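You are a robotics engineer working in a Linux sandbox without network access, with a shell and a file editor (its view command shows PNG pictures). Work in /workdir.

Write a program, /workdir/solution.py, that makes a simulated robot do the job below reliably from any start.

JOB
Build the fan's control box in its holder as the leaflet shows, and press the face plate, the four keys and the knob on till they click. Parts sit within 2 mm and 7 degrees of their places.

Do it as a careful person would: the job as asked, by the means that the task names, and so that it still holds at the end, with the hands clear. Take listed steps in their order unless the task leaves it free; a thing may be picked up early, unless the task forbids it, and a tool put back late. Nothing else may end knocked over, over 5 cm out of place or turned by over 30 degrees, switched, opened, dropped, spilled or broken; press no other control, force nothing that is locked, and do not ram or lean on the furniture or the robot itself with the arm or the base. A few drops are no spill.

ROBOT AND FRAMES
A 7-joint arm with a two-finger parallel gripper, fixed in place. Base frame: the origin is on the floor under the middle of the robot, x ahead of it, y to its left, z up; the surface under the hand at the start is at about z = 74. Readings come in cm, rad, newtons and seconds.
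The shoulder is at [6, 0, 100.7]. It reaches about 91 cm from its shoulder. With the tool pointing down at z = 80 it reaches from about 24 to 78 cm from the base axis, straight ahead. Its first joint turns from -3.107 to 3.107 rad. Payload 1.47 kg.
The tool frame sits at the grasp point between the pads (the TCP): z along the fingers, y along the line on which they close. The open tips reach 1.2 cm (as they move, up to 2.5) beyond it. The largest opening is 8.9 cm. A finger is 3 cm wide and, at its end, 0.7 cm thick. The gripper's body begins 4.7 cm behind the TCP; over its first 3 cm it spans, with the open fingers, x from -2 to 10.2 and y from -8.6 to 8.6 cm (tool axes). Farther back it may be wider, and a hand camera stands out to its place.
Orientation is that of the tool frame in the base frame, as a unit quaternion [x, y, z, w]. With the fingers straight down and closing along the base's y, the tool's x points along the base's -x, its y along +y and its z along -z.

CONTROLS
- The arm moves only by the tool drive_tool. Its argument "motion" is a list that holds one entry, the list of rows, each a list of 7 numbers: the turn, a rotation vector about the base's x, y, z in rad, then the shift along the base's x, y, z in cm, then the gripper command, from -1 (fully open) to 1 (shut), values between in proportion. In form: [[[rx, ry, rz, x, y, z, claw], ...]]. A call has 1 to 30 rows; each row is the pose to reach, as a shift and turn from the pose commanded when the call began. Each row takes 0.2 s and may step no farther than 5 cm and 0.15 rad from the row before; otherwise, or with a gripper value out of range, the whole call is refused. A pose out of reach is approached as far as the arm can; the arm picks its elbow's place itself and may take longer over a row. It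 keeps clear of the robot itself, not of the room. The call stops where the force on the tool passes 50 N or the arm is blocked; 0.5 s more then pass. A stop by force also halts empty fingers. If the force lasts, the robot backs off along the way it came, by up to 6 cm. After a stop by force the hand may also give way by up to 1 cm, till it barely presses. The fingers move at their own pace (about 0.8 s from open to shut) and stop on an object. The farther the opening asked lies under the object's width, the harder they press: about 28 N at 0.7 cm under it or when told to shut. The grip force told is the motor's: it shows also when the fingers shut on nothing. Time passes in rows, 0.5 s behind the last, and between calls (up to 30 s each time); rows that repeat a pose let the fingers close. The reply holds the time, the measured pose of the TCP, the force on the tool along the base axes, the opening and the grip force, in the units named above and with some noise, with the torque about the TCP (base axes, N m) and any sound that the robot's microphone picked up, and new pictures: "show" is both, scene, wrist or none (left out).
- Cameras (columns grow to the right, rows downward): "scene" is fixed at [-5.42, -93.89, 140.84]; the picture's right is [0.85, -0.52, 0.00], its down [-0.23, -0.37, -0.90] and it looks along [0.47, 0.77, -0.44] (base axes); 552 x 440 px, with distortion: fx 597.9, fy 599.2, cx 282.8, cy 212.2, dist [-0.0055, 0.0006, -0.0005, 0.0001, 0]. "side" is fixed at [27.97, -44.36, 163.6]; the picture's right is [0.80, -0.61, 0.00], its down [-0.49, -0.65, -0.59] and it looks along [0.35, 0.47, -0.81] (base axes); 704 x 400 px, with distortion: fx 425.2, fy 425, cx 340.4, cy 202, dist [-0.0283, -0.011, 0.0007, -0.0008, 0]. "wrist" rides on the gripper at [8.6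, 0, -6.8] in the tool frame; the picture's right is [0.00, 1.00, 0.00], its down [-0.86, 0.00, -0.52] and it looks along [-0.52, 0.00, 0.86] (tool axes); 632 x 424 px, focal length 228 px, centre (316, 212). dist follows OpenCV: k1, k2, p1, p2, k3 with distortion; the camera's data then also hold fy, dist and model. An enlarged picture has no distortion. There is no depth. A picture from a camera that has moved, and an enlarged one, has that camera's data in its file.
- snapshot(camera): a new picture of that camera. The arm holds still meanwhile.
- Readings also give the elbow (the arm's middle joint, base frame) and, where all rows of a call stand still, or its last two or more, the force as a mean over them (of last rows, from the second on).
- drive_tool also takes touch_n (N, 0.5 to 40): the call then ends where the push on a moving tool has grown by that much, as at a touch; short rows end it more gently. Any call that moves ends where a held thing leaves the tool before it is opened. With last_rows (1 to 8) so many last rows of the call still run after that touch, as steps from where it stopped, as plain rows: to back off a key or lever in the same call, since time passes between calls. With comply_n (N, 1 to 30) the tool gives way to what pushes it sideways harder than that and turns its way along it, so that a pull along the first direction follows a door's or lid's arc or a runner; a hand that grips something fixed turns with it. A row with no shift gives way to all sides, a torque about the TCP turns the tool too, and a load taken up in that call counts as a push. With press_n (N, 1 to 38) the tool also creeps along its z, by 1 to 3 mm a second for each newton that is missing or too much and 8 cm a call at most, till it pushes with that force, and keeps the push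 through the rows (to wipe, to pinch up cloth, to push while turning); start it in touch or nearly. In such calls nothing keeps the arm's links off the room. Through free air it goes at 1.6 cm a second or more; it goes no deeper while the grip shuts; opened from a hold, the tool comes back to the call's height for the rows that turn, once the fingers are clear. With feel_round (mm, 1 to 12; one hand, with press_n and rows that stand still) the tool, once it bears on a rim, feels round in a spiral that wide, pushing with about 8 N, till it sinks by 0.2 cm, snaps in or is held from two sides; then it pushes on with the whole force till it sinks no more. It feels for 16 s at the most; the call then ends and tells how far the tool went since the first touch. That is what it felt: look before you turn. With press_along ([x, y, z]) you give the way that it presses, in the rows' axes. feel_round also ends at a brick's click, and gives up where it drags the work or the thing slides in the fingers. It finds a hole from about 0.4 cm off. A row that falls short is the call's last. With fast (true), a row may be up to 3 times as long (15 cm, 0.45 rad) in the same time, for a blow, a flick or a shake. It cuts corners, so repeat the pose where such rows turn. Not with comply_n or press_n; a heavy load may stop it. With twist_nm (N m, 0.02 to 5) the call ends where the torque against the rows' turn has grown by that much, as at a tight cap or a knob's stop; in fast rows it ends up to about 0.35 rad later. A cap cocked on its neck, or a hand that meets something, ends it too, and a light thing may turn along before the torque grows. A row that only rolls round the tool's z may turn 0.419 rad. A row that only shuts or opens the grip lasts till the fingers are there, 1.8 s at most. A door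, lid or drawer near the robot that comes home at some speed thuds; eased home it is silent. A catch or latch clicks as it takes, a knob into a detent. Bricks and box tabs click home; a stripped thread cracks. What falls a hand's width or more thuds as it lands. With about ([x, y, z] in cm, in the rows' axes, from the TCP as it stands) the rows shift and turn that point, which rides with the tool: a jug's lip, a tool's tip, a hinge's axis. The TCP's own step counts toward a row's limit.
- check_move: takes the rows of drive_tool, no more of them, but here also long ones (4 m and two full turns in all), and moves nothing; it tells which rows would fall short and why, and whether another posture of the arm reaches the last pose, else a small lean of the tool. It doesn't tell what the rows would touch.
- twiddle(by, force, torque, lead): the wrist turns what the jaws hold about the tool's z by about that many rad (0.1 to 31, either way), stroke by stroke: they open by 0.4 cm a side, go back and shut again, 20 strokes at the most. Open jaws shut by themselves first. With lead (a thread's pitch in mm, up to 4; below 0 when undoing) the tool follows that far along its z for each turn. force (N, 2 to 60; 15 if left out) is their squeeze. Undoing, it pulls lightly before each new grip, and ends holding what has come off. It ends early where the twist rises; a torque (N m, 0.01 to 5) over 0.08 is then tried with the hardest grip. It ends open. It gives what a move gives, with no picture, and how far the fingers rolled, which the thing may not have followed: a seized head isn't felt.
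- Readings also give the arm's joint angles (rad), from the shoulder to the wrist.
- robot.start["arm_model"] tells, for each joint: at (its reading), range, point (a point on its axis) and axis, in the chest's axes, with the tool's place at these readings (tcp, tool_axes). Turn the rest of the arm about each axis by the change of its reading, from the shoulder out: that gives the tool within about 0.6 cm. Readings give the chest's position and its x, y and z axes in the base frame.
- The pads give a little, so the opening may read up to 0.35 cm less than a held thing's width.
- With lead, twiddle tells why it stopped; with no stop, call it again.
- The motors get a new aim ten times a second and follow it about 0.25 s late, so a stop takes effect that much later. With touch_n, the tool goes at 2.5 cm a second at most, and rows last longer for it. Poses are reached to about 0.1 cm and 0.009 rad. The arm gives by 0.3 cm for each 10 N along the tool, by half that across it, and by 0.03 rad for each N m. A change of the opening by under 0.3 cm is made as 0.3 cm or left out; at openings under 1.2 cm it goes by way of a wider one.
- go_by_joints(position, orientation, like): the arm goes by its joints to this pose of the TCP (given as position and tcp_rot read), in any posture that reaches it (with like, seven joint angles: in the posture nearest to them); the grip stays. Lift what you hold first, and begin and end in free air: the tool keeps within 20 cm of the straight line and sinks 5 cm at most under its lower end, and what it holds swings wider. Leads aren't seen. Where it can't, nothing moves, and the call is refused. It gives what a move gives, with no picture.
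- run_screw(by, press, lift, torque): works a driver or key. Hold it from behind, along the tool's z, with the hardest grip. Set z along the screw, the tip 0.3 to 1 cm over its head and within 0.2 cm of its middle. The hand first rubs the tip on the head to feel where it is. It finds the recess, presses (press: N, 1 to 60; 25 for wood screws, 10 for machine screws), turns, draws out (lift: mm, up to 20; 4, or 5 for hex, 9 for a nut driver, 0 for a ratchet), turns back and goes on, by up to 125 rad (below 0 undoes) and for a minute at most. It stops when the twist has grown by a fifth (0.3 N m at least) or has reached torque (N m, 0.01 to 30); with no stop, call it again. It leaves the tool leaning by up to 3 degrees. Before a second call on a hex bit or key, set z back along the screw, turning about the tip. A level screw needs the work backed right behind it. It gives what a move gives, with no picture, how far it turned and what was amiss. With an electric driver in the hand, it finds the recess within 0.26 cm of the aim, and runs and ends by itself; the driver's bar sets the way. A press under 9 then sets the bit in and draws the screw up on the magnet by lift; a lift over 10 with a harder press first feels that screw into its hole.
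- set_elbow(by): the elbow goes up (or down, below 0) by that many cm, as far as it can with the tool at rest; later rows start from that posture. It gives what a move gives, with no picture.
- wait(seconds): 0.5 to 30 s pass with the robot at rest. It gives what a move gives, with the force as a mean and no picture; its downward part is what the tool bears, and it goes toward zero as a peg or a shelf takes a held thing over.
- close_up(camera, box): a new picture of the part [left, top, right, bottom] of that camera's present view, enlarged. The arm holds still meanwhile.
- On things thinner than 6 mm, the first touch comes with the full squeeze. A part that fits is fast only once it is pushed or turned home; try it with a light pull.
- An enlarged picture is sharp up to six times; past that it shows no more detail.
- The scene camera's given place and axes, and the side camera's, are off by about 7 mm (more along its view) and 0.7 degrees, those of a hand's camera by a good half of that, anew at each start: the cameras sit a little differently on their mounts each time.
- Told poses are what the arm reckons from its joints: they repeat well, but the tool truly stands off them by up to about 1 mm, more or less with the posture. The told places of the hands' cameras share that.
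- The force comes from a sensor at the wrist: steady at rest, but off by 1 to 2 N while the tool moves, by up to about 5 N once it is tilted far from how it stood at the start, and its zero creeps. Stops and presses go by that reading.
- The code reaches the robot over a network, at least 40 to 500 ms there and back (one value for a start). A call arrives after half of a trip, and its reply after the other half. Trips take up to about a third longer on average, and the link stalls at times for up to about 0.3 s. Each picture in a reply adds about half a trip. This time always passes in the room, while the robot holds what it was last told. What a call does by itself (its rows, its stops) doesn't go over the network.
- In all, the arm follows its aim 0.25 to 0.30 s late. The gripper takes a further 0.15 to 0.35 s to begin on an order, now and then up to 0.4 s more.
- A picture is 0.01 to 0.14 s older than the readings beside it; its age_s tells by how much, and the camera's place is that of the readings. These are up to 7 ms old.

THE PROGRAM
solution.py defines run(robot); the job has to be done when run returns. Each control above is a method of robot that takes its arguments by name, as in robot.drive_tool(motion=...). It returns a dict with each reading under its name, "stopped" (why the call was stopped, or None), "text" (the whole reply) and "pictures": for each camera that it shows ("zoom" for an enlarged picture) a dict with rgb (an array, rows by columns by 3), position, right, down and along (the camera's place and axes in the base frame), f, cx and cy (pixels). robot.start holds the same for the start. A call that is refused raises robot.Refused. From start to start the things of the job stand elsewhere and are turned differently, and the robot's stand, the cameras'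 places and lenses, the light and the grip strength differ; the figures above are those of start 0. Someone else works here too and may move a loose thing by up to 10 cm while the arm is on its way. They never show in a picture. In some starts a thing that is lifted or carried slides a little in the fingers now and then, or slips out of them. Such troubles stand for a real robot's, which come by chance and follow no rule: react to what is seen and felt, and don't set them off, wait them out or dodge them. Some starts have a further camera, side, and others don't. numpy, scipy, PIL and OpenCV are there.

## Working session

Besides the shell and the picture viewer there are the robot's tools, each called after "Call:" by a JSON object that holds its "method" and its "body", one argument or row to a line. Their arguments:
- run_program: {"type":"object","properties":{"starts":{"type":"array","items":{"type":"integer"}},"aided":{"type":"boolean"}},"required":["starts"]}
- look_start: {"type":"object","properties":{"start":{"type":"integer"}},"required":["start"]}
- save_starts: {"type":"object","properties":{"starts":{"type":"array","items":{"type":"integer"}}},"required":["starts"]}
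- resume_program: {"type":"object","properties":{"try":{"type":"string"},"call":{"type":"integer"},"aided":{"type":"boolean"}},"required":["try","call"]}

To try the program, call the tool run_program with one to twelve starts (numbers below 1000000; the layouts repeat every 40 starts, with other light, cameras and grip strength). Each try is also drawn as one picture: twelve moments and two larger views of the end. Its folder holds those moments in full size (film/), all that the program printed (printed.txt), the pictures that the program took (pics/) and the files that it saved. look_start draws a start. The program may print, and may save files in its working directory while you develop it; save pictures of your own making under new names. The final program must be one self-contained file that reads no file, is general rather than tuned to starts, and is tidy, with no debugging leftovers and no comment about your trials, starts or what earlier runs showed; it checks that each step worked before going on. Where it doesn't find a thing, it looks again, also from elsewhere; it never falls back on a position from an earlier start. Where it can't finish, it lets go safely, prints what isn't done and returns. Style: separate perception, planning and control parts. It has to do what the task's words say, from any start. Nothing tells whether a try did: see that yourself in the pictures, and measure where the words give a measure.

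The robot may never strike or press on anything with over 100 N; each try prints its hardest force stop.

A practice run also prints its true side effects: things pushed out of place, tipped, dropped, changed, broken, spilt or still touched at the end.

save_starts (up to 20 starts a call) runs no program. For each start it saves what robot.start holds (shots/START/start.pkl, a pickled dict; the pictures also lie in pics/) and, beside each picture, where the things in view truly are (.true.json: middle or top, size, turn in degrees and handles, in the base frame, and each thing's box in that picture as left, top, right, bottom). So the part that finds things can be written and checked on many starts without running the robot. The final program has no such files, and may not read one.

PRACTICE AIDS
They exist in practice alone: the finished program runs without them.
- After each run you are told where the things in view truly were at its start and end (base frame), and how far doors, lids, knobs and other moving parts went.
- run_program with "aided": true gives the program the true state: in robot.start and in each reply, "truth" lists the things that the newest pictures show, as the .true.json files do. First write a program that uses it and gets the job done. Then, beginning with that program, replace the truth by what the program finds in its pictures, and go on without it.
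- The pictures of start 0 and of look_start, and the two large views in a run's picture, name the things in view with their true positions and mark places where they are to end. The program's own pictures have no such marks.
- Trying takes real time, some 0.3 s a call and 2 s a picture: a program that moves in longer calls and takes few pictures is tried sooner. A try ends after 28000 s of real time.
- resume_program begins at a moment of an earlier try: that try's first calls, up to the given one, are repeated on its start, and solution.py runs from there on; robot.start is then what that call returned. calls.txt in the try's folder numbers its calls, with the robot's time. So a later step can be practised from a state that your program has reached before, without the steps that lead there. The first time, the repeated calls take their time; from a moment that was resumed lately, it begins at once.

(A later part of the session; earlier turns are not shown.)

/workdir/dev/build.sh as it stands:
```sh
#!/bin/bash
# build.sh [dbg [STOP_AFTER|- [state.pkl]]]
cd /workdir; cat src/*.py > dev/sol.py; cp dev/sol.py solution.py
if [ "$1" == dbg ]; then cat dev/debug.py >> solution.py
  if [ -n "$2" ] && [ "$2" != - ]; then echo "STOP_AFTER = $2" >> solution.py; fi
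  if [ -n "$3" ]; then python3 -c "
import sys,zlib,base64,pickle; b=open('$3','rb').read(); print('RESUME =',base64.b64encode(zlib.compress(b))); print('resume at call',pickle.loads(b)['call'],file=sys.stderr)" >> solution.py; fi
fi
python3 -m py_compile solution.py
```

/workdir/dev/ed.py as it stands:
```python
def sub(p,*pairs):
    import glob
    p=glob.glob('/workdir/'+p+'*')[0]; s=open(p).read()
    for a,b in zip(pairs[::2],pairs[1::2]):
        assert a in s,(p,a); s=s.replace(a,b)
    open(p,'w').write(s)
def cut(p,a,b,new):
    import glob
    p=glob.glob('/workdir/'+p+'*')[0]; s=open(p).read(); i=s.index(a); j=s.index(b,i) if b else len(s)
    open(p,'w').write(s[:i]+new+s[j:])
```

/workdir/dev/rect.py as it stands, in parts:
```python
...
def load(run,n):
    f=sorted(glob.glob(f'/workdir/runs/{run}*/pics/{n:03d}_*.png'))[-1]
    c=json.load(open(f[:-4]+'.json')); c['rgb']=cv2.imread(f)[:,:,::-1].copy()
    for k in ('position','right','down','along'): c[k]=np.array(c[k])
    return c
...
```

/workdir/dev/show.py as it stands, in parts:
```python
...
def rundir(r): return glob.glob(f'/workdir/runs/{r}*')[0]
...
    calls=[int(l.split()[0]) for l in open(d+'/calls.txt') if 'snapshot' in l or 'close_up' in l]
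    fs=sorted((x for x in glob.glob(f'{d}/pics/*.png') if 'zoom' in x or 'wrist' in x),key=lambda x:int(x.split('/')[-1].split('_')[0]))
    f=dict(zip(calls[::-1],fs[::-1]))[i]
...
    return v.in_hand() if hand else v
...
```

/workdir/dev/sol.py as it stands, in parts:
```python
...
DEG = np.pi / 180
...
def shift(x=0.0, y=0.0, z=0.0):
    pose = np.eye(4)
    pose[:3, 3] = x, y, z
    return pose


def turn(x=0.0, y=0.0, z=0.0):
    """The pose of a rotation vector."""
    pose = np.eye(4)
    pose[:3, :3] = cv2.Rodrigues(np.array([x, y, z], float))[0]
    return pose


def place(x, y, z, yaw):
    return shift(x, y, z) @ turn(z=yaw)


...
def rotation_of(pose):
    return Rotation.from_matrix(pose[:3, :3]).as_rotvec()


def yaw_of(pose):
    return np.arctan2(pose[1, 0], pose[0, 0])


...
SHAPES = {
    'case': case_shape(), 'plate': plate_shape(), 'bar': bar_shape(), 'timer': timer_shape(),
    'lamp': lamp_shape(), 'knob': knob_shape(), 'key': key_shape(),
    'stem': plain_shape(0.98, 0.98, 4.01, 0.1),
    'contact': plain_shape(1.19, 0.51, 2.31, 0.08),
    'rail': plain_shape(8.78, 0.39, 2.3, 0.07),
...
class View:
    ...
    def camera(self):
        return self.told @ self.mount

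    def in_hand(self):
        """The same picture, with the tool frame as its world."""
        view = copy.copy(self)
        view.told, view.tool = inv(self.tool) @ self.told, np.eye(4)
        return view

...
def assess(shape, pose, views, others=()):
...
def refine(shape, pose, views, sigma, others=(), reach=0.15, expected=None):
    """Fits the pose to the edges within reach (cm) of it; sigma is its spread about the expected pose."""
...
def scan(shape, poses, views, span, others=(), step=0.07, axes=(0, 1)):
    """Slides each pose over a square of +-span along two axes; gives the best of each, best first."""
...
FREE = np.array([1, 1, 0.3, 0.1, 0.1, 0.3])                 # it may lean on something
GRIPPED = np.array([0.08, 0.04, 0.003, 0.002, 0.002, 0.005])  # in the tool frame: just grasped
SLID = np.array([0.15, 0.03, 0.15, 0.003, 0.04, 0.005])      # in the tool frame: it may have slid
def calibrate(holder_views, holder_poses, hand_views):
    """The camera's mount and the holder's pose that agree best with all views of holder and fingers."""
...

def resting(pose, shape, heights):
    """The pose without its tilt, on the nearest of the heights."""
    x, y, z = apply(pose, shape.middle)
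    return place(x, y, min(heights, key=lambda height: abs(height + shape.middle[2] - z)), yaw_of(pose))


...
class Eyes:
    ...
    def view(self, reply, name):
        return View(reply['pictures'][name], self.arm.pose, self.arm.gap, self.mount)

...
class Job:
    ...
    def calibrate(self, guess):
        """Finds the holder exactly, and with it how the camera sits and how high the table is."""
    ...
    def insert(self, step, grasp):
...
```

Call:
{"method": "run_program", "body": {
  "starts": [1,2,3,4,5,6],
  "aided": true
}}

```text
start 1: the program ran to its end; ended at 2 s after 1 calls; force stops 0; side effects: none; picture: runs/018_start1/film.png
truly, at the start (base frame, cm): cream switch case middle [36.6, 26.4, 74.8], turned 91.0 degrees; black key stem middle [74.5, 7.9, 76.0], turned 78.0 degrees; black key stem middle [65.5, -11.5, 76.0], turned -69.0 degrees; black key stem middle [43.8, -18.6, 76.0], turned 21.0 degrees; black key stem middle [63.7, -17.7, 76.0], turned -57.0 degrees; orange pilot lamp middle [64.9, -6.6, 75.7], turned 2.0 degrees; steel latch bar middle [63.9, 4.2, 74.2], turned -95.0 degrees; copper speed contact middle [58.5, -9.0, 75.5], turned -90.0 degrees; copper speed contact middle [58.5, -12.0, 75.5], turned -90.0 degrees; copper speed contact middle [58.5, -15.0, 75.5], turned -90.0 degrees; brass contact rail middle [58.5, -22.3, 75.5], turned -90.0 degrees; clockwork timer middle [46.3, 4.3, 76.1], turned 61.0 degrees; grey face plate middle [68.6, 22.9, 74.8], turned -58.0 degrees; red push key middle [42.6, -7.0, 74.7], turned -127.0 degrees; white push key middle [42.4, -23.1, 74.7], turned 103.0 degrees; yellow push key middle [70.3, -15.6, 74.7], turned -45.0 degrees
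truly, at the end (base frame, cm): cream switch case middle [36.6, 26.4, 74.8], turned 91.0 degrees; black key stem middle [74.5, 7.9, 76.0], turned 78.0 degrees; black key stem middle [65.5, -11.5, 76.0], turned -69.0 degrees; black key stem middle [43.8, -18.6, 76.0], turned 21.0 degrees; black key stem middle [63.7, -17.7, 76.0], turned -57.0 degrees; orange pilot lamp middle [64.9, -6.6, 75.7], turned 2.0 degrees; steel latch bar middle [63.9, 4.2, 74.2], turned -95.0 degrees; copper speed contact middle [58.5, -9.0, 75.5], turned -90.0 degrees; copper speed contact middle [58.5, -12.0, 75.5], turned -90.0 degrees; copper speed contact middle [58.5, -15.0, 75.5], turned -90.0 degrees; brass contact rail middle [58.5, -22.3, 75.5], turned -90.0 degrees; clockwork timer middle [46.3, 4.3, 76.1], turned 61.0 degrees; grey face plate middle [68.6, 22.9, 74.8], turned -58.0 degrees; red push key middle [42.6, -7.0, 74.7], turned -127.0 degrees; white push key middle [42.4, -23.1, 74.7], turned 103.0 degrees; yellow push key middle [70.3, -15.6, 74.7], turned -45.0 degrees
stock
    views = self.overview()
  File "solution.py", line 1706, in g
    r = f(s, *a, **k)
  File "solution.py", line 1332, in overview
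    self.travel(overlook(self.scene, radius, angle, 28))
    ~~~~~~~~~~~^^^^^^^^^^^^^^^^^^^^^^^^^^^^^^^^^^^^^^^^^
  File "solution.py", line 1320, in travel
    *way, _ = plan_route(self.scene, self.arm.pose, goal, bulk, self.load)
              ~~~~~~~~~~^^^^^^^^^^^^^^^^^^^^^^^^^^^^^^^^^^^^^^^^^^^^^^^^^^
  File "solution.py", line 1054, in plan_route
    raise Stuck('no free way was found for the hand')
<run_path>.Stuck: no free way was found for the hand

start 2: the program ran to its end; ended at 215 s after 113 calls; force stops 0; side effects: keys stem2 is still touched; picture: runs/018_start2/film.png
truly, at the start (base frame, cm): cream switch case middle [45.7, 29.5, 74.8], turned -172.0 degrees; black key stem middle [66.5, 27.5, 76.0], turned 46.0 degrees; black key stem middle [54.1, -19.2, 76.0], turned 97.0 degrees; black key stem middle [66.3, 11.3, 76.0], turned -113.0 degrees; black key stem middle [46.6, 4.7, 76.0], turned -166.0 degrees; orange pilot lamp middle [64.5, -2.5, 75.7], turned -135.0 degrees; steel latch bar middle [73.2, 8.0, 74.2], turned -98.0 degrees; copper speed contact middle [58.5, -4.0, 75.5], turned -90.0 degrees; copper speed contact middle [58.5, -7.0, 75.5], turned -90.0 degrees; copper speed contact middle [58.5, -10.0, 75.5], turned -90.0 degrees; brass contact rail middle [58.5, -17.3, 75.5], turned -90.0 degrees; clockwork timer middle [41.0, 3.1, 76.1], turned -32.0 degrees; grey face plate middle [60.1, 47.9, 74.8], turned 92.0 degrees; red push key middle [49.0, 0.4, 74.7], turned 76.0 degrees; white push key middle [64.1, -14.3, 74.7], turned 20.0 degrees; yellow push key middle [55.2, -26.7, 74.7], turned -60.0 degrees
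truly, at the end (base frame, cm): cream switch case middle [56.1, 13.0, 75.8], turned -90.0 degrees; black key stem middle [66.5, 27.5, 76.0], turned 46.0 degrees; black key stem middle [56.3, 11.9, 78.6], turned -178.0 degrees; black key stem middle [66.3, 11.3, 76.0], turned -113.0 degrees; black key stem middle [46.6, 4.7, 76.0], turned -166.0 degrees; orange pilot lamp middle [64.5, -2.5, 75.7], turned -135.0 degrees; steel latch bar middle [73.2, 8.0, 74.2], turned -98.0 degrees; copper speed contact middle [58.5, -4.0, 75.5], turned -90.0 degrees; copper speed contact middle [58.5, -7.0, 75.5], turned -90.0 degrees; copper speed contact middle [58.5, -10.0, 75.5], turned -90.0 degrees; brass contact rail middle [58.5, -17.3, 75.5], turned -90.0 degrees; clockwork timer middle [41.0, 3.1, 76.1], turned -32.0 degrees; grey face plate middle [60.1, 47.9, 74.8], turned 92.0 degrees; red push key middle [49.0, 0.4, 74.7], turned 76.0 degrees; white push key middle [64.1, -14.3, 74.7], turned 20.0 degrees; yellow push key middle [55.2, -26.7, 74.7], turned -60.0 degrees
Traceback (most recent call last):
  File "solution.py", line 1735, in run
    _run(_Proxy(robot))
    ~~~~^^^^^^^^^^^^^^^
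  File "solution.py", line 1634, in run
    job.build_in(step)
    ~~~~~~~~~~~~^^^^^^
  File "solution.py", line 1706, in g
    r = f(s, *a, **k)
  File "solution.py", line 1616, in build_in
    self.insert(step, grasp)
    ~~~~~~~~~~~^^^^^^^^^^^^^
  File "solution.py", line 1706, in g
    r = f(s, *a, **k)
  File "solution.py", line 1580, in insert
    raise Stuck(f'the {thing.name} does not go in')
<run_path>.Stuck: the stem does not go in

start 3: the program ran to its end; ended at 992 s after 469 calls; force stops 0; side effects: none; picture: runs/018_start3/film.png
truly, at the start (base frame, cm): cream switch case middle [37.6, 17.3, 74.8], turned -90.0 degrees; black key stem middle [48.8, 11.5, 76.0], turned -7.0 degrees; black key stem middle [66.2, -5.2, 76.0], turned 152.0 degrees; black key stem middle [41.7, 4.7, 76.0], turned -8.0 degrees; black key stem middle [70.9, 5.9, 76.0], turned -162.0 degrees; orange pilot lamp middle [59.1, -0.3, 75.7], turned -115.0 degrees; steel latch bar middle [67.4, 4.3, 75.1], turned -89.0 degrees; copper speed contact middle [58.5, -4.0, 75.5], turned -90.0 degrees; copper speed contact middle [58.5, -7.0, 75.5], turned -90.0 degrees; copper speed contact middle [58.5, -10.0, 75.5], turned -90.0 degrees; brass contact rail middle [58.5, -17.3, 75.5], turned -90.0 degrees; clockwork timer middle [47.3, 32.0, 76.1], turned -98.0 degrees; grey face plate middle [60.8, 39.6, 74.8], turned -13.0 degrees; red push key middle [62.2, -28.0, 74.7], turned -152.0 degrees; white push key middle [74.6, 14.8, 74.7], turned 98.0 degrees; yellow push key middle [65.5, 19.1, 74.7], turned -124.0 degrees
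truly, at the end (base frame, cm): cream switch case middle [56.1, 13.0, 75.8], turned -90.0 degrees; black key stem middle [56.1, 19.6, 77.4], turned 90.0 degrees; black key stem middle [56.1, 17.2, 77.4], turned -90.0 degrees; black key stem middle [56.0, 12.4, 77.4], turned 89.0 degrees; black key stem middle [56.0, 14.7, 77.4], turned -90.0 degrees; orange pilot lamp middle [56.1, 10.5, 77.1], turned -32.0 degrees; steel latch bar middle [56.1, 16.0, 76.8], turned -90.0 degrees; copper speed contact middle [54.3, 12.4, 76.5], turned -90.0 degrees; copper speed contact middle [54.3, 14.8, 76.5], turned -90.0 degrees; copper speed contact middle [54.3, 17.2, 76.5], turned -90.0 degrees; brass contact rail middle [57.9, 15.9, 76.5], turned 90.0 degrees; clockwork timer middle [56.1, 7.2, 77.4], turned -41.0 degrees; grey face plate middle [56.1, 13.0, 77.5], turned -90.0 degrees; red push key middle [56.1, 19.6, 79.4], turned -90.0 degrees; white push key middle [56.1, 17.2, 79.4], turned 89.0 degrees; yellow push key middle [56.1, 14.8, 79.4], turned -91.0 degrees

start 4: the program ran to its end; ended at 950 s after 515 calls; force stops 0; side effects: none; picture: runs/018_start4/film.png
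truly, at the start (base frame, cm): cream switch case middle [46.9, 25.2, 74.8], turned -92.0 degrees; black key stem middle [76.7, 4.5, 76.0], turned -165.0 degrees; black key stem middle [77.9, -6.2, 76.0], turned -180.0 degrees; black key stem middle [49.4, -38.7, 76.0], turned -160.0 degrees; black key stem middle [68.4, 9.2, 76.0], turned 176.0 degrees; orange pilot lamp middle [79.2, -15.1, 75.7], turned 94.0 degrees; steel latch bar middle [70.4, -2.4, 74.2], turned -84.0 degrees; copper speed contact middle [63.5, -19.0, 75.5], turned -90.0 degrees; copper speed contact middle [63.5, -22.0, 75.5], turned -90.0 degrees; copper speed contact middle [63.5, -25.0, 75.5], turned -90.0 degrees; brass contact rail middle [63.5, -32.3, 75.5], turned -90.0 degrees; clockwork timer middle [53.1, -3.5, 76.1], turned -7.0 degrees; grey face plate middle [65.5, 31.1, 74.8], turned -145.0 degrees; red push key middle [71.9, -18.8, 74.7], turned -97.0 degrees; white push key middle [55.1, -11.6, 74.8], turned 101.0 degrees; yellow push key middle [73.0, -29.4, 74.7], turned 54.0 degrees
truly, at the end (base frame, cm): cream switch case middle [61.1, -1.9, 75.8], turned -90.0 degrees; black key stem middle [61.0, -2.5, 77.4], turned 0.0 degrees; black key stem middle [61.1, 4.7, 77.4], turned -90.0 degrees; black key stem middle [61.1, -0.1, 77.4], turned 0.0 degrees; black key stem middle [61.1, 2.3, 77.4], turned -90.0 degrees; orange pilot lamp middle [61.1, -4.4, 77.1], turned -179.0 degrees; steel latch bar middle [61.1, 1.1, 76.8], turned 90.0 degrees; copper speed contact middle [59.3, -2.5, 76.5], turned -90.0 degrees; copper speed contact middle [59.3, -0.1, 76.5], turned -90.0 degrees; copper speed contact middle [59.3, 2.3, 76.5], turned -90.0 degrees; brass contact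 rail middle [62.8, 1.1, 76.5], turned 90.0 degrees; clockwork timer middle [61.1, -7.7, 77.4], turned 78.0 degrees; grey face plate middle [61.1, -1.9, 77.5], turned -90.0 degrees; red push key middle [61.1, 4.7, 79.4], turned 90.0 degrees; white push key middle [61.1, 2.3, 79.4], turned -89.0 degrees; yellow push key middle [61.1, -0.1, 79.4], turned -90.0 degrees

start 5: the program ran to its end; ended at 262 s after 132 calls; force stops 0; side effects: none; picture: runs/018_start5/film.png
truly, at the start (base frame, cm): cream switch case middle [50.3, 27.9, 74.8], turned 11.0 degrees; black key stem middle [47.2, -21.0, 76.0], turned 136.0 degrees; black key stem middle [53.1, -2.2, 76.0], turned -109.0 degrees; black key stem middle [75.1, 8.4, 76.0], turned 111.0 degrees; black key stem middle [50.3, -8.3, 76.0], turned 145.0 degrees; orange pilot lamp middle [78.4, -25.6, 75.7], turned -102.0 degrees; steel latch bar middle [69.3, -2.0, 74.2], turned -87.0 degrees; copper speed contact middle [63.5, -9.0, 75.5], turned -90.0 degrees; copper speed contact middle [63.5, -12.0, 75.5], turned -90.0 degrees; copper speed contact middle [63.5, -15.0, 75.5], turned -90.0 degrees; brass contact rail middle [63.5, -22.3, 75.5], turned -90.0 degrees; clockwork timer middle [70.3, 20.0, 76.1], turned 179.0 degrees; grey face plate middle [69.4, 38.1, 74.8], turned 115.0 degrees; red push key middle [69.9, -13.8, 74.7], turned 47.0 degrees; white push key middle [77.0, 4.4, 74.7], turned -61.0 degrees; yellow push key middle [68.8, -24.9, 74.7], turned -96.0 degrees
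truly, at the end (base frame, cm): cream switch case middle [56.2, 16.6, 76.4], turned -60.0 degrees; black key stem middle [47.2, -21.0, 76.0], turned 136.0 degrees; black key stem middle [53.1, -2.2, 76.0], turned -109.0 degrees; black key stem middle [75.1, 8.4, 76.0], turned 111.0 degrees; black key stem middle [50.3, -8.3, 76.0], turned 145.0 degrees; orange pilot lamp middle [78.4, -25.6, 75.7], turned -102.0 degrees; steel latch bar middle [69.3, -2.0, 74.2], turned -87.0 degrees; copper speed contact middle [63.5, -9.0, 75.5], turned -90.0 degrees; copper speed contact middle [63.5, -12.0, 75.5], turned -90.0 degrees; copper speed contact middle [63.5, -15.0, 75.5], turned -90.0 degrees; brass contact rail middle [63.5, -22.3, 75.5], turned -90.0 degrees; clockwork timer middle [70.3, 20.0, 76.1], turned 179.0 degrees; grey face plate middle [69.4, 38.1, 74.8], turned 115.0 degrees; red push key middle [69.9, -13.8, 74.7], turned 47.0 degrees; white push key middle [77.0, 4.4, 74.7], turned -61.0 degrees; yellow push key middle [68.8, -24.9, 74.7], turned -96.0 degrees

Traceback (most recent call last):
  File "solution.py", line 1735, in run
    _run(_Proxy(robot))
    ~~~~^^^^^^^^^^^^^^^
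  File "solution.py", line 1634, in run
    job.build_in(step)
    ~~~~~~~~~~~~^^^^^^
  File "solution.py", line 1706, in g
    r = f(s, *a, **k)
  File "solution.py", line 1622, in build_in
    self.search(thing, self.arm.pose[:3, 3])
    ~~~~~~~~~~~^^^^^^^^^^^^^^^^^^^^^^^^^^^^^
  File "solution.py", line 1706, in g
    r = f(s, *a, **k)
  File "solution.py", line 1404, in search
    raise Stuck(f'the {thing.name} was not found')
<run_path>.Stuck: the case was not found

start 6: the program ran to its end; ended at 191 s after 100 calls; force stops 0; side effects: keys case is still touched; picture: runs/018_start6/film.png
truly, at the start (base frame, cm): cream switch case middle [43.1, 18.0, 74.8], turned -91.0 degrees; black key stem middle [74.2, -43.4, 76.0], turned -52.0 degrees; black key stem middle [75.3, -37.7, 76.0], turned -86.0 degrees; black key stem middle [50.8, -10.7, 76.0], turned 168.0 degrees; black key stem middle [47.7, -6.5, 76.0], turned 87.0 degrees; orange pilot lamp middle [76.0, -13.3, 75.7], turned 56.0 degrees; steel latch bar middle [76.7, -3.6, 74.2], turned -60.0 degrees; copper speed contact middle [63.5, -19.0, 75.5], turned -90.0 degrees; copper speed contact middle [63.5, -22.0, 75.5], turned -90.0 degrees; copper speed contact middle [63.5, -25.0, 75.5], turned -90.0 degrees; brass contact rail middle [63.5, -32.3, 75.5], turned -90.0 degrees; clockwork timer middle [80.7, 29.6, 76.1], turned 48.0 degrees; grey face plate middle [72.8, 17.2, 74.8], turned -4.0 degrees; red push key middle [68.8, -38.8, 74.7], turned -114.0 degrees; white push key middle [46.7, -0.7, 74.7], turned -117.0 degrees; yellow push key middle [46.6, -31.4, 74.7], turned 77.0 degrees
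truly, at the end (base frame, cm): cream switch case middle [61.7, -1.8, 76.6], turned -90.0 degrees; black key stem middle [74.2, -43.4, 76.0], turned -52.0 degrees; black key stem middle [75.3, -37.7, 76.0], turned -86.0 degrees; black key stem middle [50.8, -10.7, 76.0], turned 168.0 degrees; black key stem middle [47.7, -6.5, 76.0], turned 87.0 degrees; orange pilot lamp middle [76.0, -13.3, 75.7], turned 56.0 degrees; steel latch bar middle [76.7, -3.6, 74.2], turned -60.0 degrees; copper speed contact middle [63.5, -19.0, 75.5], turned -90.0 degrees; copper speed contact middle [63.5, -22.0, 75.5], turned -90.0 degrees; copper speed contact middle [63.5, -25.0, 75.5], turned -90.0 degrees; brass contact rail middle [63.5, -32.3, 75.5], turned -90.0 degrees; clockwork timer middle [80.7, 29.6, 76.1], turned 48.0 degrees; grey face plate middle [72.8, 17.2, 74.8], turned -4.0 degrees; red push key middle [68.8, -38.8, 74.7], turned -114.0 degrees; white push key middle [46.7, -0.7, 74.7], turned -117.0 degrees; yellow push key middle [46.6, -31.4, 74.7], turned 77.0 degrees
Traceback (most recent call last):
  File "solution.py", line 1735, in run
    _run(_Proxy(robot))
    ~~~~^^^^^^^^^^^^^^^
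  File "solution.py", line 1634, in run
    job.build_in(step)
    ~~~~~~~~~~~~^^^^^^
  File "solution.py", line 1706, in g
    r = f(s, *a, **k)
  File "solution.py", line 1616, in build_in
    self.insert(step, grasp)
    ~~~~~~~~~~~^^^^^^^^^^^^^
  File "solution.py", line 1706, in g
    r = f(s, *a, **k)
  File "solution.py", line 1580, in insert
    raise Stuck(f'the {thing.name} does not go in')
<run_path>.Stuck: the case does not go in
```

```bash
cd /workdir; ls -la --time-style=full-iso runs/018_start*/log.txt | awk '{print $7,$9}'; echo ---2; sed -n '/STATE 1 /,$p' runs/018_start2/log.txt | cut -c1-230 | head -50; echo ---6; sed -n '/STATE 0 /,$p' runs/018_start6/log.txt | cut -c1-230 | head -50
```

```text
20:45:13.711476053 runs/018_start1/log.txt
20:47:40.317853848 runs/018_start2/log.txt
20:57:12.564541570 runs/018_start3/log.txt
20:57:03.242323213 runs/018_start4/log.txt
20:48:04.707483265 runs/018_start5/log.txt
20:47:34.224377650 runs/018_start6/log.txt
---2
[86] STATE 1 call 86 cpu 17 t 174.7
[86] build_in black stem x0.6
[86] pick stem grasp(0.000,0.000,4.790|180.00) w1.0 o2.4
[87]    drive 1  [56.31, 12.83, 82.2]  F [-0.1, -0.8, 0.0] gap 2.44 
[87] look_over stem (54.085,-19.389,78.879|-171.64)
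[89]   fit#135 look_over stem v[89] (54.066,-19.416,74.089|7.87) s0.85/0.81
[91]    drive 6 {'touch_n': 5} [54.08, -19.43, 81.19]  F [0.6, -0.3, -0.2] gap 2.44 
[92]   fit#136 pinpoint stem v[89, 92] (54.046,-19.494,74.414|7.72 t-0.9,0.8) s0.46/0.57
[92]   fit#137 pinpoint stem v[89, 92] (54.043,-19.448,74.089|0.50) s0.40/0.44
[93]    drive 3  [54.07, -19.42, 81.19] [0.998, 0.066, -0.005, 0.005] F [0.3, -0.3, -0.1] gap 2.44 
[94]    drive 9 {'touch_n': 3} [54.16, -19.41, 79.14]  F [0.3, -0.2, 0.1] gap 2.44 
[95]    drive 1  [54.16, -19.4, 79.15]  F [0.3, -0.3, 0.5] gap 0.99 
[96]   fit#138 pick stem v[96] (0.068,0.027,-4.738|179.99 t-0.0,-0.2) s0.35/0.34
[97] insert black stem x0.6 grasp(0.000,0.000,4.790|180.00) w1.0 o2.4
[99]    drive 9 {'touch_n': 5} [56.33, 12.28, 82.05]  F [0.0, -0.2, -0.2] gap 0.99 
[100]    TRUTH black key stem off(tool) [ 0.17 -0.06  0.42] yaw -180.0 tilt 1
[100] check_hold 
[100]   fit#139 check_hold stem v[100] (0.022,-0.014,-4.674|-179.99 t0.0,0.4) s0.43/0.42
[100]   fit#140 check_hold stem v[100] (-0.541,0.017,-4.672|179.99 t-0.0,-6.0) s0.61/0.61
[100]   fit#141 locate_base case v[100] (56.271,13.074,75.088|-89.37) s0.52/0.51
[101]    drive 3  [56.3, 11.43, 81.73] [0.702, 0.71, 0.036, -0.037] F [-0.3, 0.7, 2.4] gap 0.99 
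[102]    drive 16 {'touch_n': 6} [56.29, 11.41, 81.73]  F [0.2, 0.0, 0.9] gap 0.99 stopped in row 3: the force on the tool changed by as much as was asked; the commanded pose now lies on the row's line, as far along as the tool go
[103]    drive 3  [56.32, 11.43, 81.87] [0.702, 0.71, 0.036, -0.036] F [0.1, -0.2, -0.1] gap 0.99 
[104]    TRUTH black key stem off(tool) [-0.7  -0.04  0.41] yaw -179.0 tilt 7
[104] check_hold 
[104]   fit#142 check_hold stem v[104] (-0.536,0.018,-4.668|179.99 t-0.0,-5.9) s0.61/0.58
[104]   fit#143 locate_base case v[104] (56.207,13.157,75.088|-88.64) s0.60/0.59
[105]    drive 3  [56.23, 11.57, 81.68] [0.697, 0.715, 0.038, -0.037] F [0.6, 0.0, 1.9] gap 0.99 
[106]    drive 16 {'touch_n': 6} [56.18, 11.55, 81.65]  F [-0.3, 0.0, 0.6] gap 0.99 stopped in row 4: the force on the tool changed by as much as was asked; the commanded pose now lies on the row's line, as far along as the tool g
[107]    drive 3  [56.24, 11.56, 81.89] [0.697, 0.715, 0.038, -0.037] F [-0.4, -0.5, 0.1] gap 0.99 
[108]    TRUTH black key stem off(tool) [-0.64 -0.05  0.44] yaw -178.0 tilt 7
[108] check_hold 
[108]   fit#144 check_hold stem v[108] (-0.556,0.017,-4.642|179.99 t-0.0,-6.2) s0.62/0.62
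[108]   fit#145 locate_base case v[108] (56.298,13.133,75.088|-88.68) s0.60/0.58
[109]    drive 3  [56.34, 11.5, 81.7] [0.697, 0.715, 0.038, -0.037] F [-0.5, -0.3, 2.3] gap 0.99 
[110]    drive 16 {'touch_n': 6} [56.31, 11.5, 81.69]  F [-0.3, -0.1, 0.7] gap 0.99 stopped in row 4: the force on the tool changed by as much as was asked; the commanded pose now lies on the row's line, as far along as the tool g
[111]    drive 3  [56.38, 11.49, 81.82] [0.7, 0.712, 0.037, -0.038] F [0.0, -0.4, 0.0] gap 0.99 
[112]    TRUTH black key stem off(tool) [-0.67 -0.09  0.47] yaw -179.0 tilt 7
[112] check_hold 
[112]   fit#146 check_hold stem v[112] (-0.553,0.012,-4.643|179.99 t-0.0,-6.0) s0.62/0.60
[112]   fit#147 locate_base case v[112] (56.320,13.128,75.088|-88.71) s0.62/0.60
[113]    drive 3  [56.34, 11.5, 81.69] [0.697, 0.715, 0.037, -0.038] F [-1.1, -0.6, 2.2] gap 0.99 
[113]  ! insert Stuck the stem does not go in
[113]  ! build_in Stuck the stem does not go in
[113] Traceback (most recent call last):
  File "solution.py", line 1735, in run
    _run(_Proxy(robot))
    ~~~~^^^^^^^^^^^^^^^
  File "solution.py", line 1634, in run
    job.build_in(step)
---6
[72] STATE 0 call 72 cpu 15 t 144.2
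[72] build_in cream case x0.0
[72] pick case grasp(0.000,0.000,3.046|0.00) w5.8 o7.2
[73]    drive 1  [69.3, -13.79, 83.86]  F [-1.0, -0.1, -0.2] gap 7.2 
[73] look_over case (43.336,18.253,76.451|-92.57)
[75]   fit#132 look_over case v[75] (43.147,18.487,73.405|-92.62) s0.51/0.49
[77]    drive 11 {'touch_n': 5} [43.41, 18.34, 77.38]  F [-0.4, 0.2, -0.1] gap 7.2 
[78]   fit#133 pinpoint case v[75, 78] (43.116,18.592,73.744|-92.04 t2.1,-0.4) s0.45/0.50
[78]   fit#134 pinpoint case v[75, 78] (43.118,18.506,73.416|-92.29) s0.37/0.40
[79]    drive 3  [43.09, 18.43, 77.4] [0.718, 0.696, 0.018, -0.01] F [-0.6, 0.6, -0.2] gap 7.2 
[80]    drive 5 {'touch_n': 3} [43.06, 18.45, 76.77]  F [-0.6, 0.2, -0.3] gap 7.2 
[81]    drive 1  [43.06, 18.46, 76.79]  F [-0.7, 0.3, -0.1] gap 5.82 
[82]   fit#135 pick case v[82] (0.011,0.003,-3.049|0.13 t0.0,0.1) s0.44/0.41
[83] insert cream case x0.0 grasp(0.000,0.000,3.046|0.00) w5.8 o7.2
[85]    drive 11 {'touch_n': 5} [61.18, -1.48, 78.86]  F [-0.6, 0.2, -0.7] gap 5.79 
[86]    TRUTH cream switch case off(tool) [-0.5  -0.08 -0.29] yaw -89.0 tilt 2
[86] check_hold 
[86]   fit#136 check_hold case v[86] (0.030,0.009,-2.973|0.17 t0.0,-0.3) s0.47/0.45
[86]   fit#137 check_hold case v[86] (0.658,0.015,-2.620|0.15 t0.0,-4.9) s0.55/0.54
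[86]   fit#138 locate_base holder v[86] (61.428,-1.402,73.405|-90.53) s0.59/0.57
[87]    drive 3  [61.69, -1.04, 78.59] [0.711, 0.702, 0.029, -0.02] F [-0.5, 0.3, 4.7] gap 5.79 
[88]    drive 3  [61.68, -1.06, 78.55] [0.71, 0.703, 0.033, -0.028] F [1.4, -1.2, 9.9] gap 5.79 
[89]    drive 15 {'touch_n': 6} [61.66, -1.09, 78.55]  F [-1.0, 0.3, -1.0] gap 5.79 stopped in row 5: the force on the tool changed by as much as was asked; the commanded pose now lies on the row's line, as far along as the tool g
[90]    drive 3  [61.47, -0.93, 78.56] [0.71, 0.703, 0.034, -0.028] F [-0.8, -0.3, 2.1] gap 5.79 
[91]    TRUTH cream switch case off(tool) [ 0.05 -0.1   0.1 ] yaw -90.0 tilt 0
[91] check_hold 
[91]   fit#139 check_hold case v[91] (0.665,0.014,-2.569|0.04 t-0.0,-7.1) s0.51/0.50
[91]   fit#140 check_hold case v[91] (-0.054,0.031,-2.014|0.41 t0.0,-4.7) s0.53/0.52
[91]   fit#141 locate_base holder v[91] (61.448,-1.307,73.405|-89.89) s0.61/0.59
[92]    drive 3  [61.79, -1.18, 78.54] [0.708, 0.705, 0.031, -0.028] F [-3.9, 3.9, 19.0] gap 5.79 
[93]    drive 19 {'touch_n': 6} [61.79, -1.2, 78.54]  F [-2.4, 0.3, 5.0] gap 5.79 stopped in row 4: the force on the tool changed by as much as was asked; the commanded pose now lies on the row's line, as far along as the tool got
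[94]    drive 3  [61.8, -1.27, 78.56] [0.707, 0.706, 0.035, -0.027] F [0.6, 3.3, 9.6] gap 5.79 
[95]    TRUTH cream switch case off(tool) [-0.62 -0.05  0.71] yaw -90.0 tilt 1
[95] check_hold 
[95]   fit#142 check_hold case v[95] (0.010,0.044,-2.023|0.48 t0.0,-4.7) s0.51/0.49
[95]   fit#143 check_hold case v[95] (0.097,0.012,-2.174|0.55 t0.0,-7.4) s0.53/0.52
[95]   fit#144 locate_base holder v[95] (61.400,-1.391,73.405|-90.04) s0.56/0.51
[96]    drive 3  [61.79, -1.36, 78.48] [0.706, 0.705, 0.047, -0.04] F [-0.3, 5.0, 22.0] gap 5.79 
[97]    drive 18 {'touch_n': 6} [61.76, -1.41, 78.46]  F [-1.1, -0.7, 0.6] gap 5.79 stopped in row 4: the force on the tool changed by as much as was asked; the commanded pose now lies on the row's line, as far along as the tool g
[98]    drive 3  [61.72, -1.51, 78.44] [0.707, 0.704, 0.051, -0.038] F [-0.2, 0.6, 6.1] gap 5.79 
[99]    TRUTH cream switch case off(tool) [-0.53 -0.06  0.41] yaw -90.0 tilt 1
[99] check_hold 
[99]   fit#145 check_hold case v[99] (0.063,-0.019,-2.049|0.51 t0.0,-7.2) s0.62/0.61
[99]   fit#146 locate_base holder v[99] (61.402,-1.363,73.405|-90.27) s0.52/0.50
[100]    drive 3  [61.73, -1.52, 78.43] [0.709, 0.702, 0.05, -0.041] F [-3.0, 1.3, 19.8] gap 5.79 
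[100]  ! insert Stuck the case does not go in
[100]  ! build_in Stuck the case does not go in
[100] Traceback (most recent call last):
  File "solution.py", line 1735, in run
    _run(_Proxy(robot))
```

```bash
cd /workdir && sed -n '/STATE 0 /,$p' runs/018_start5/log.txt | cut -c1-900 | head -50; grep -c TRUTH runs/018_start*/log.txt
```

```text
[68] STATE 0 call 68 cpu 16 t 135.5
[68] build_in cream case x0.0
[68] pick case grasp(0.000,0.000,3.046|180.00) w5.8 o7.2
[69]    drive 1  [71.85, -23.18, 84.56]  F [0.2, -0.2, -0.1] gap 7.2 
[69] look_over case (50.356,27.917,77.100|-168.80 t0.4,0.1)
[71]   fit#128 look_over case v[71] (50.331,27.911,74.055|11.16 t0.4,0.1) s0.80/0.80
[73]    drive 11 {'touch_n': 5} [50.34, 27.99, 78.16]  F [-0.2, 0.0, 0.2] gap 7.2 
[74]   fit#129 pinpoint case v[71, 74] (50.333,27.886,74.013|11.16 t-0.6,-0.2) s0.15/0.43
[74]   fit#130 pinpoint case v[71, 74] (50.330,27.899,74.013|11.17) s0.14/0.43
[74]  ! look_over Mislaid 
[74]  ! pick Mislaid 
[74] search case 
[75]    drive 1  [50.33, 28.01, 78.17]  F [-0.1, -0.3, 0.2] gap 0.52 
[81] find case 
[81] inspect case (46.750,35.750,74.012|10.00)
[83]   fit#137 recognise case (46.860,35.872,74.012|9.21) s0.77/0.77
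[83]  = inspect True
[83]  = find True
[83] pick case grasp(0.000,0.000,3.046|180.00) w5.8 o7.2
[84]    drive 1  [41.43, 31.11, 89.71]  F [-0.1, -0.4, 0.4] gap 7.2 
[84] look_over case (46.860,35.872,77.057|-170.79)
[86]   fit#139 look_over case v[86] (46.829,35.833,74.012|9.18) s0.80/0.80
[88]    drive 11 {'touch_n': 5} [46.85, 35.86, 78.03]  F [-0.1, -0.2, 0.4] gap 7.2 
[89]   fit#140 pinpoint case v[86, 89] (46.824,35.861,74.028|9.29 t0.7,0.0) s0.77/0.79
[89]   fit#141 pinpoint case v[86, 89] (46.824,35.848,74.021|9.31) s0.77/0.79
[90]    drive 3  [46.85, 35.85, 78.03] [0.997, 0.081, 0.001, -0.002] F [0.0, 0.1, 0.4] gap 7.2 
[91]    drive 6 {'touch_n': 3} [46.83, 35.88, 77.05]  F [0.0, -0.1, 0.4] gap 7.2 
[92]    drive 1  [46.84, 35.89, 77.07]  F [0.0, 0.1, 0.2] gap 5.8 
[93]   fit#142 pick case v[93] (0.017,-0.004,-3.049|179.89 t0.0,-0.1) s0.76/0.76
[94] insert cream case x0.0 grasp(0.000,0.000,3.046|180.00) w5.8 o7.2
[95]    STOP time: 186.8 | position: [57.99, 14.09, 83.57] | tcp_rot: [0.825, -0.566, -0.001, 0.001] | force: [-0.3, 0.4, 0.3] | torque: [-0.06, -0.04, 0.01] | finger_gap: 2.04 | grip_force: 2.3 | joint angles: [0.384, 0.391, -0.129, 1.929, 0.066, 0.829, 1.421] | elbow: [21.13, 5.3, 125.81] | joints allow a turn about the tool's z of: [1.745, -5.061] | chest position: [0.0, -0.01, 100.69] | chest axes: [[1.0, -0.0001, 0.0], [0.0001, 1.0, 0.0], [0.0, 0.0, 1.0]] | stopped in row 16: the held thing left the tool; the commanded pose is now the measured one
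[95]    drive 21  [57.99, 14.09, 83.57]  F [-0.3, 0.4, 0.3] gap 2.04 stopped in row 16: the held thing left the tool; the commanded pose is now the measured one
[95]  ! insert Slipped 
[95] search case 
[96]    drive 1  [58.0, 14.08, 83.59]  F [-0.2, -0.3, 0.4] gap 0.6 
[102] find case 
[102] inspect case (56.000,17.000,74.012|120.00)
[104]   fit#143 recognise case (56.181,16.779,74.012|-59.28) s0.55/0.54
[104]  = inspect False
[104] inspect case (26.500,37.750,74.012|115.00)
[106]   fit#155 recognise case (25.500,37.922,74.012|-71.10) s0.18/0.13
[106]  = inspect False
[106] inspect case (58.250,24.750,74.012|30.00)
[108]   fit#159 recognise case (57.929,25.332,74.012|33.32) s0.22/0.16
[108]  = inspect False
[108]  = find False
[108] overview
[126]  = overview 
[126] find case 
[126] inspect case (56.000,17.500,74.012|120.00)
runs/018_start1/log.txt:0
runs/018_start2/log.txt:5
runs/018_start3/log.txt:17
runs/018_start4/log.txt:17
runs/018_start5/log.txt:0
runs/018_start6/log.txt:4
```

```bash
cd /workdir && for s in 2 3 4 5 6; do echo "--- $s"; sed -n '/^\[[0-9]*\] calibrate/,/mount/p' runs/018_start$s/log.txt | grep -E "fit|mount|calibrate" | cut -c1-150; done; cat dev/show.py; ls runs/018_start2/pics | head -5; cat runs/018_start2/pics/*wrist*.json | head -c 900
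```

```text
--- 2
[20] calibrate (54.500,12.000,74.000|90.00)
[22]   fit#0 calibrate holder v[22] (55.202,12.186,73.612|90.35 t-0.4,-0.4) s0.69/0.66
[22]   fit#1 calibrate holder v[22] (55.204,12.194,73.613|90.35 t-0.6,-0.6) s0.69/0.66
[24]   fit#2 calibrate holder v[24] (55.788,13.319,74.069|90.52 t-0.6,-0.3) s0.54/0.52
[24]   fit#3 calibrate holder v[24] (55.801,13.352,74.113|90.61 t-1.4,-0.5) s0.58/0.55
[26]   fit#4 calibrate holder v[26] (54.977,12.592,73.187|90.42 t-0.3,-0.3) s0.82/0.81
[26]   fit#5 calibrate holder v[26] (54.981,12.600,73.194|90.43 t-0.3,-0.4) s0.83/0.81
[28]   fit#6 calibrate holder v[28] (56.506,12.446,74.084|90.06 t0.8,-0.3) s0.61/0.60
[28]   fit#7 calibrate holder v[28] (56.513,12.428,74.084|90.07 t1.1,-0.6) s0.61/0.60
[30]   fit#8 calibrate holder v[30] (54.668,13.094,74.084|91.30 t0.0,-0.3) s0.44/0.40
[30]   fit#9 calibrate holder v[30] (54.684,13.090,74.069|91.38 t0.2,-0.5) s0.43/0.39
[34]  = calibrate holder
[34] mount [ 0.058 -0.5   -1.02 ] [ 0.0085 -0.006  -0.0077] table 74.08863280254646
--- 3
[20] calibrate (56.250,13.000,74.000|90.00)
[22]   fit#0 calibrate holder v[22] (56.106,13.203,73.410|89.65 t-0.0,-0.1) s0.98/0.98
[22]   fit#1 calibrate holder v[22] (56.106,13.203,73.410|89.65 t-0.0,-0.1) s0.98/0.98
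[24]   fit#2 calibrate holder v[24] (56.274,13.016,73.379|89.67) s0.94/0.93
[24]   fit#3 calibrate holder v[24] (56.274,13.013,73.377|89.68 t0.1,0.0) s0.93/0.93
[26]   fit#4 calibrate holder v[26] (56.026,13.320,73.588|89.83 t-0.3,-1.0) s0.76/0.75
[26]   fit#5 calibrate holder v[26] (56.032,13.324,73.592|89.84 t-0.4,-1.2) s0.76/0.75
[28]   fit#6 calibrate holder v[28] (55.937,13.020,73.375|89.65 t-0.1,-0.2) s0.93/0.93
[28]   fit#7 calibrate holder v[28] (55.938,13.021,73.375|89.65 t-0.1,-0.2) s0.93/0.93
[30]   fit#8 calibrate holder v[30] (56.318,13.249,73.521|89.59 t-0.1,-0.2) s0.88/0.88
[30]   fit#9 calibrate holder v[30] (56.318,13.250,73.521|89.59 t-0.1,-0.2) s0.89/0.88
[34]  = calibrate holder
[34] mount [ 0.196  0.175 -0.614] [-0.0027 -0.0006 -0.0013] table 74.05480789882522
--- 4
[19] calibrate (60.500,-2.000,74.000|90.00)
[21]   fit#0 calibrate holder v[21] (60.462,-1.837,73.821|89.83 t0.1,0.3) s0.98/0.97
[21]   fit#1 calibrate holder v[21] (60.460,-1.838,73.820|89.83 t0.1,0.4) s0.98/0.97
[23]   fit#2 calibrate holder v[23] (61.117,-1.489,73.788|89.80 t0.3,-0.0) s0.92/0.91
[23]   fit#3 calibrate holder v[23] (61.117,-1.492,73.788|89.81 t0.4,-0.0) s0.92/0.91
[25]   fit#4 calibrate holder v[25] (60.499,-1.813,73.953|89.89 t-0.0,0.1) s0.90/0.89
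[25]   fit#5 calibrate holder v[25] (60.499,-1.813,73.952|89.89 t-0.0,0.1) s0.90/0.89
[27]   fit#6 calibrate holder v[27] (60.825,-2.443,73.777|89.79 t-0.5,0.1) s0.89/0.88
[27]   fit#7 calibrate holder v[27] (60.825,-2.439,73.781|89.79 t-0.6,0.1) s0.89/0.89
[29]   fit#8 calibrate holder v[29] (60.566,-1.816,73.664|89.93 t0.2,0.3) s0.97/0.96
[29]   fit#9 calibrate holder v[29] (60.565,-1.817,73.665|89.93 t0.2,0.3) s0.97/0.96
[33]  = calibrate holder
[33] mount [ 0.063 -0.267 -0.289] [ 0.0063  0.0034 -0.0019] table 73.99997379344545
--- 5
[20] calibrate (61.000,8.000,74.000|90.00)
[22]   fit#0 calibrate holder v[22] (61.235,7.952,74.411|90.22 t0.2,0.3) s0.98/0.97
[22]   fit#1 calibrate holder v[22] (61.233,7.951,74.411|90.22 t0.2,0.4) s0.98/0.97
[24]   fit#2 calibrate holder v[24] (60.915,7.602,74.285|90.20) s0.83/0.82
[24]   fit#3 calibrate holder v[24] (60.915,7.602,74.287|90.20 t0.1,0.0) s0.83/0.82
[26]   fit#4 calibrate holder v[26] (61.073,8.142,73.959|90.13 t0.3,0.4) s0.64/0.63
[26]   fit#5 calibrate holder v[26] (61.070,8.141,73.953|90.10 t0.4,0.5) s0.64/0.63
[28]   fit#6 calibrate holder v[28] (61.115,8.129,74.195|90.12 t0.2,0.1) s0.85/0.84
[28]   fit#7 calibrate holder v[28] (61.113,8.125,74.196|90.11 t0.3,0.1) s0.84/0.84
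[30]   fit#8 calibrate holder v[30] (61.181,8.050,74.198|90.27 t0.1,-0.8) s0.88/0.87
[30]   fit#9 calibrate holder v[30] (61.175,8.051,74.207|90.22 t-0.0,-1.2) s0.82/0.81
[34]  = calibrate holder
[34] mount [-0.189  0.134  0.461] [0.0033 0.0005 0.0049] table 74.01160579605637
--- 6
[20] calibrate (61.250,-1.750,74.000|90.00)
[22]   fit#0 calibrate holder v[22] (61.682,-1.475,73.857|90.31 t0.7,-0.5) s0.62/0.60
[22]   fit#1 calibrate holder v[22] (61.684,-1.516,73.858|90.45 t1.3,-0.7) s0.63/0.61
[24]   fit#2 calibrate holder v[24] (61.136,-1.864,74.366|90.05 t0.1,-0.3) s0.69/0.68
[24]   fit#3 calibrate holder v[24] (61.139,-1.867,74.365|90.05 t0.2,-0.5) s0.69/0.67
[26]   fit#4 calibrate holder v[26] (61.439,-2.884,74.048|90.22 t-0.3,-1.2) s0.63/0.61
[26]   fit#5 calibrate holder v[26] (61.480,-2.852,74.059|90.29 t-0.6,-2.1) s0.67/0.66
[28]   fit#6 calibrate holder v[28] (61.478,-1.562,73.560|90.11 t-0.2,-0.3) s0.68/0.66
[28]   fit#7 calibrate holder v[28] (61.479,-1.556,73.561|90.12 t-0.3,-0.5) s0.68/0.66
[30]   fit#8 calibrate holder v[30] (61.077,-1.485,73.874|90.14 t0.5,-0.1) s0.66/0.65
[30]   fit#9 calibrate holder v[30] (61.080,-1.511,73.886|90.17 t1.0,-0.2) s0.66/0.64
[34]  = calibrate holder
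[34] mount [-0.28  -0.381  0.663] [-0.0108  0.0073  0.0063] table 73.4051776498202
"""show.py RUN fit[:view] ... -> v/m.png  (model edges over the pictures); options c=cols s=scale z=crop px raw"""
import sys,glob,json,pickle; sys.path.insert(0,'/workdir/dev')
from sol import *
def rundir(r): return glob.glob(f'/workdir/runs/{r}*')[0]
def getview(d,i,tool,gap,mount,hand=False):
    calls=[int(l.split()[0]) for l in open(d+'/calls.txt') if 'snapshot' in l or 'close_up' in l]
    fs=sorted((x for x in glob.glob(f'{d}/pics/*.png') if 'zoom' in x or 'wrist' in x),key=lambda x:int(x.split('/')[-1].split('_')[0]))
    f=dict(zip(calls[::-1],fs[::-1]))[i]
    c=json.load(open(f[:-4]+'.json')); c['rgb']=cv2.imread(f)[:,:,::-1].copy(); v=View(c,tool,gap,mount); v.id=i
    return v.in_hand() if hand else v
def getfit(d,n):
    f=pickle.load(open(d+'/fits.pkl','rb'))[n]
    f['V']=[getview(d,*v,f['hand']) for v in f['views']]; f['shape']=SHAPES[f['kind']]; f['O']=[(SHAPES[k],p) for k,p in f['others'] if k in SHAPES]
    return f
def overlay(v,shape,pose,others=(),size=400,label='',raw=False,pad=25,gain=1.0):
    pts,sp,n,_=visible_edges(v,shape,pose,others,4.0); c=v.project(apply(pose,shape.corners))
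    lo=np.clip(c.min(0)-pad,0,v.size); hi=np.clip(c.max(0)+pad,0,v.size); h=max((hi-lo).max(),40); m=(lo+hi)/2; k=size/h
    A=np.float32([[k,0,size/2-k*m[0]],[0,k,size/2-k*m[1]]])
    im=cv2.warpAffine((255*(v.rgb/255.)**gain).astype('u1'),A,(size,size),flags=cv2.INTER_CUBIC)
    if not raw:
        for p in sp@A[:,:2].T+A[:,2]: cv2.circle(im,(int(p[0]*16),int(p[1]*16)),12,(255,0,255),-1,cv2.LINE_AA,4)
    cv2.putText(im,label,(3,14),0,.45,(255,255,0),1); return im
def sheet(ims,cols):
    ims=ims+[ims[0]*0]*(-len(ims)%cols)
    cv2.imwrite('/workdir/v/m.png',np.vstack([np.hstack(ims[i:i+cols]) for i in range(0,len(ims),cols)])[:,:,::-1])
if __name__=='__main__':
    d=rundir(sys.argv[1]); o=dict(c=3,s=400,g=0.7,p=25); ims=[]
    for a in sys.argv[2:]:
        if '=' in a: o[a[0]]=float(a[2:]); continue
        raw=a.endswith('r'); a=a.rstrip('r'); f=getfit(d,int(a.split(':')[0]))
        for v in (f['V'] if ':' not in a else [f['V'][int(a.split(':')[1])]]):
            ims.append(overlay(v,f['shape'],f['pose'],f['O'],int(o['s']),f'#{f["n"]} {f["kind"]} v{v.id} {f["support"]:.2f}',raw,o['p'],o['g']))
    sheet(ims,min(int(o['c']),len(ims)))
000_scene.json
000_scene.png
000_side.json
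000_side.png
000_wrist.json
{"position": [35.6, 6.04, 106.56], "right": [0.0007, 1.0, -0.0005], "down": [0.8561, -0.0002, 0.5167], "along": [0.5167, -0.0008, -0.8561], "f": 227.6, "cx": 316.0, "cy": 212.0, "age_s": 0.1}{"position": [37.22, -28.09, 101.6], "right": [-0.6669, -0.7451, 0.0064], "down": [-0.7451, 0.667, 0.0048], "along": [-0.0078, -0.0016, -1.0], "f": 227.6, "cx": 316.0, "cy": 212.0, "age_s": 0.103}{"position": [47.42, -7.33, 101.57], "right": [-0.1747, -0.9846, 0.0011], "down": [-0.9846, 0.1747, 0.0052], "along": [-0.0054, -0.0002, -1.0], "f": 227.6, "cx": 316.0, "cy": 212.0, "age_s": 0.107}{"position": [44.86, 15.64, 101.56], "right": [0.374, -0.9274, 0.0007], "down": [-0.9274, -0.374, -0.0024], "along": [0.0025, 0.0002, -1.0], "f": 227.6, "cx": 316.0, "cy": 212.0, "age_s": 0.091}{"position": [30.64, 33.98, 101.56], "right": [0.809, -0.5878, 0.0009], "down": [-0.5878, -0.8089, 0.0112], "along": [-0.0
```

```bash
cd /workdir && cat > /tmp/e2.py <<'E'
import sys; sys.path.insert(0,'/workdir/dev')
from ed import *
sub('src/35','''def resting(''','''def sight_holder(view, guess):
    """The holder's pose in a picture whose camera may be off its told place by a centimetre or so."""
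    holder = SHAPES['holder']
    ray = guess[:3, 3] - view.camera[:3, 3]

    def guesses(pose, depths, yaws):
        return [shift(*(ray / ray[2] * depth)) @ pose @ turn(z=yaw * DEG) for depth, yaw in product(depths, yaws)]

    rough = scan(holder, guesses(guess, np.arange(-2, 2.1, 0.5), np.arange(-4, 4.1, 2)), [view], 2.6, step=0.2)[0]
    fits = []
    for pose in scan(holder, guesses(rough, np.arange(-1.5, 1.6, 0.25), (-1, 0, 1)), [view], 0.9, step=0.09)[:6]:
        for reach in (0.3, 0.15):
            fit = refine(holder, pose, [view], UNCALIBRATED, reach=reach)
            pose = fit.pose
        fits.append(fit)
    return max(fits, key=lambda fit: fit.strength)


def resting(''')
sub('src/20','''GRIPPED = ''','''UNCALIBRATED = np.array([1, 1, 1, 0.015, 0.015, 0.3])       # the camera's own place is still unknown
GRIPPED = ''')
E
python3 /tmp/e2.py && dev/build.sh dbg && cat > dev/tcal.py <<'E'
from show import *
import time
for r in sys.argv[1:]:
    d=rundir(r); F=pickle.load(open(d+'/fits.pkl','rb')); seen={}
    for f in F:
        if f['kind']=='holder' and f['caller'] in('calibrate','sight_holder'): seen.setdefault(f['views'][0][0],f)
    l=next(l for l in open(d+'/log.txt') if '] calibrate (' in l); a=l.split('(')[1].replace('|',',').replace(')','').split(','); g=place(*map(float,a[:3]),float(a[3])*DEG)
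    V=[getview(d,*f['views'][0]) for f in seen.values()]; t=time.time()
    fits=[sight_holder(v,g) for v in V]
    print(r,[f'{f.support:.2f}' for f in fits],[round(f.pose[2,3],2) for f in fits],round(time.time()-t,1))
    i=V[-1].id; H=[getview(d,i+2,V[-1].tool,4.4,np.eye(4)),getview(d,i+4,V[-1].tool,0.6,np.eye(4))]
    m,p=calibrate(V,[f.pose for f in fits],H)
    print('  mount',np.round(m[:3,3],3),np.round(rotation_of(m),4),np.round(p[:3,3],3),round(yaw_of(p)/DEG,2),[f'{assess(SHAPES["holder"],p,[v]).support:.2f}' for v in V],[f'{assess(v.hand,np.eye(4),[v.in_hand()]).support:.2f}' for v in H])
E
cd dev && python3 tcal.py 017 018_start2 018_start3 018_start4 018_start5 018_start6
```

```text
017 ['0.98', '0.95', '0.84', '0.94', '0.93'] [np.float64(73.84), np.float64(73.82), np.float64(73.87), np.float64(73.8), np.float64(73.88)] 5.8Traceback (most recent call last):
  File "/workdir/dev/tcal.py", line 13, in <module>
    print('  mount',np.round(m[:3,3],3),np.round(rotation_of(m),4),np.round(p[:3,3],3),round(yaw_of(p)/DEG,2),[f'{assess(SHAPES["holder"],p,[v]).support:.2f}' for v in V],[f'{assess(v.hand,np.eye(4),[v.in_hand()]).support:.2f}' for v in H])
                                                                                                                                                                               ~~~~~~^^^^^^^^^^^^^^^^^^^^^^^^^^^^^^^^
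  File "/workdir/dev/sol.py", line 542, in assess
    found = match_edges(view, shape, pose, others, int(allowed) + 2)
  File "/workdir/dev/sol.py", line 499, in match_edges
    gx, gy = (cv2.remap(g, grid, None, cv2.INTER_LINEAR) for g in view.gradients(1.1))
    ^^^^^^
  File "/workdir/dev/sol.py", line 499, in <genexpr>
    gx, gy = (cv2.remap(g, grid, None, cv2.INTER_LINEAR) for g in view.gradients(1.1))
              ~~~~~~~~~^^^^^^^^^^^^^^^^^^^^^^^^^^^^^^^^^
cv2.error: OpenCV(4.12.0) /io/opencv/modules/imgproc/src/imgwarp.cpp:1703: error: (-215:Assertion failed) !_map1.empty() in function 'remap'
```

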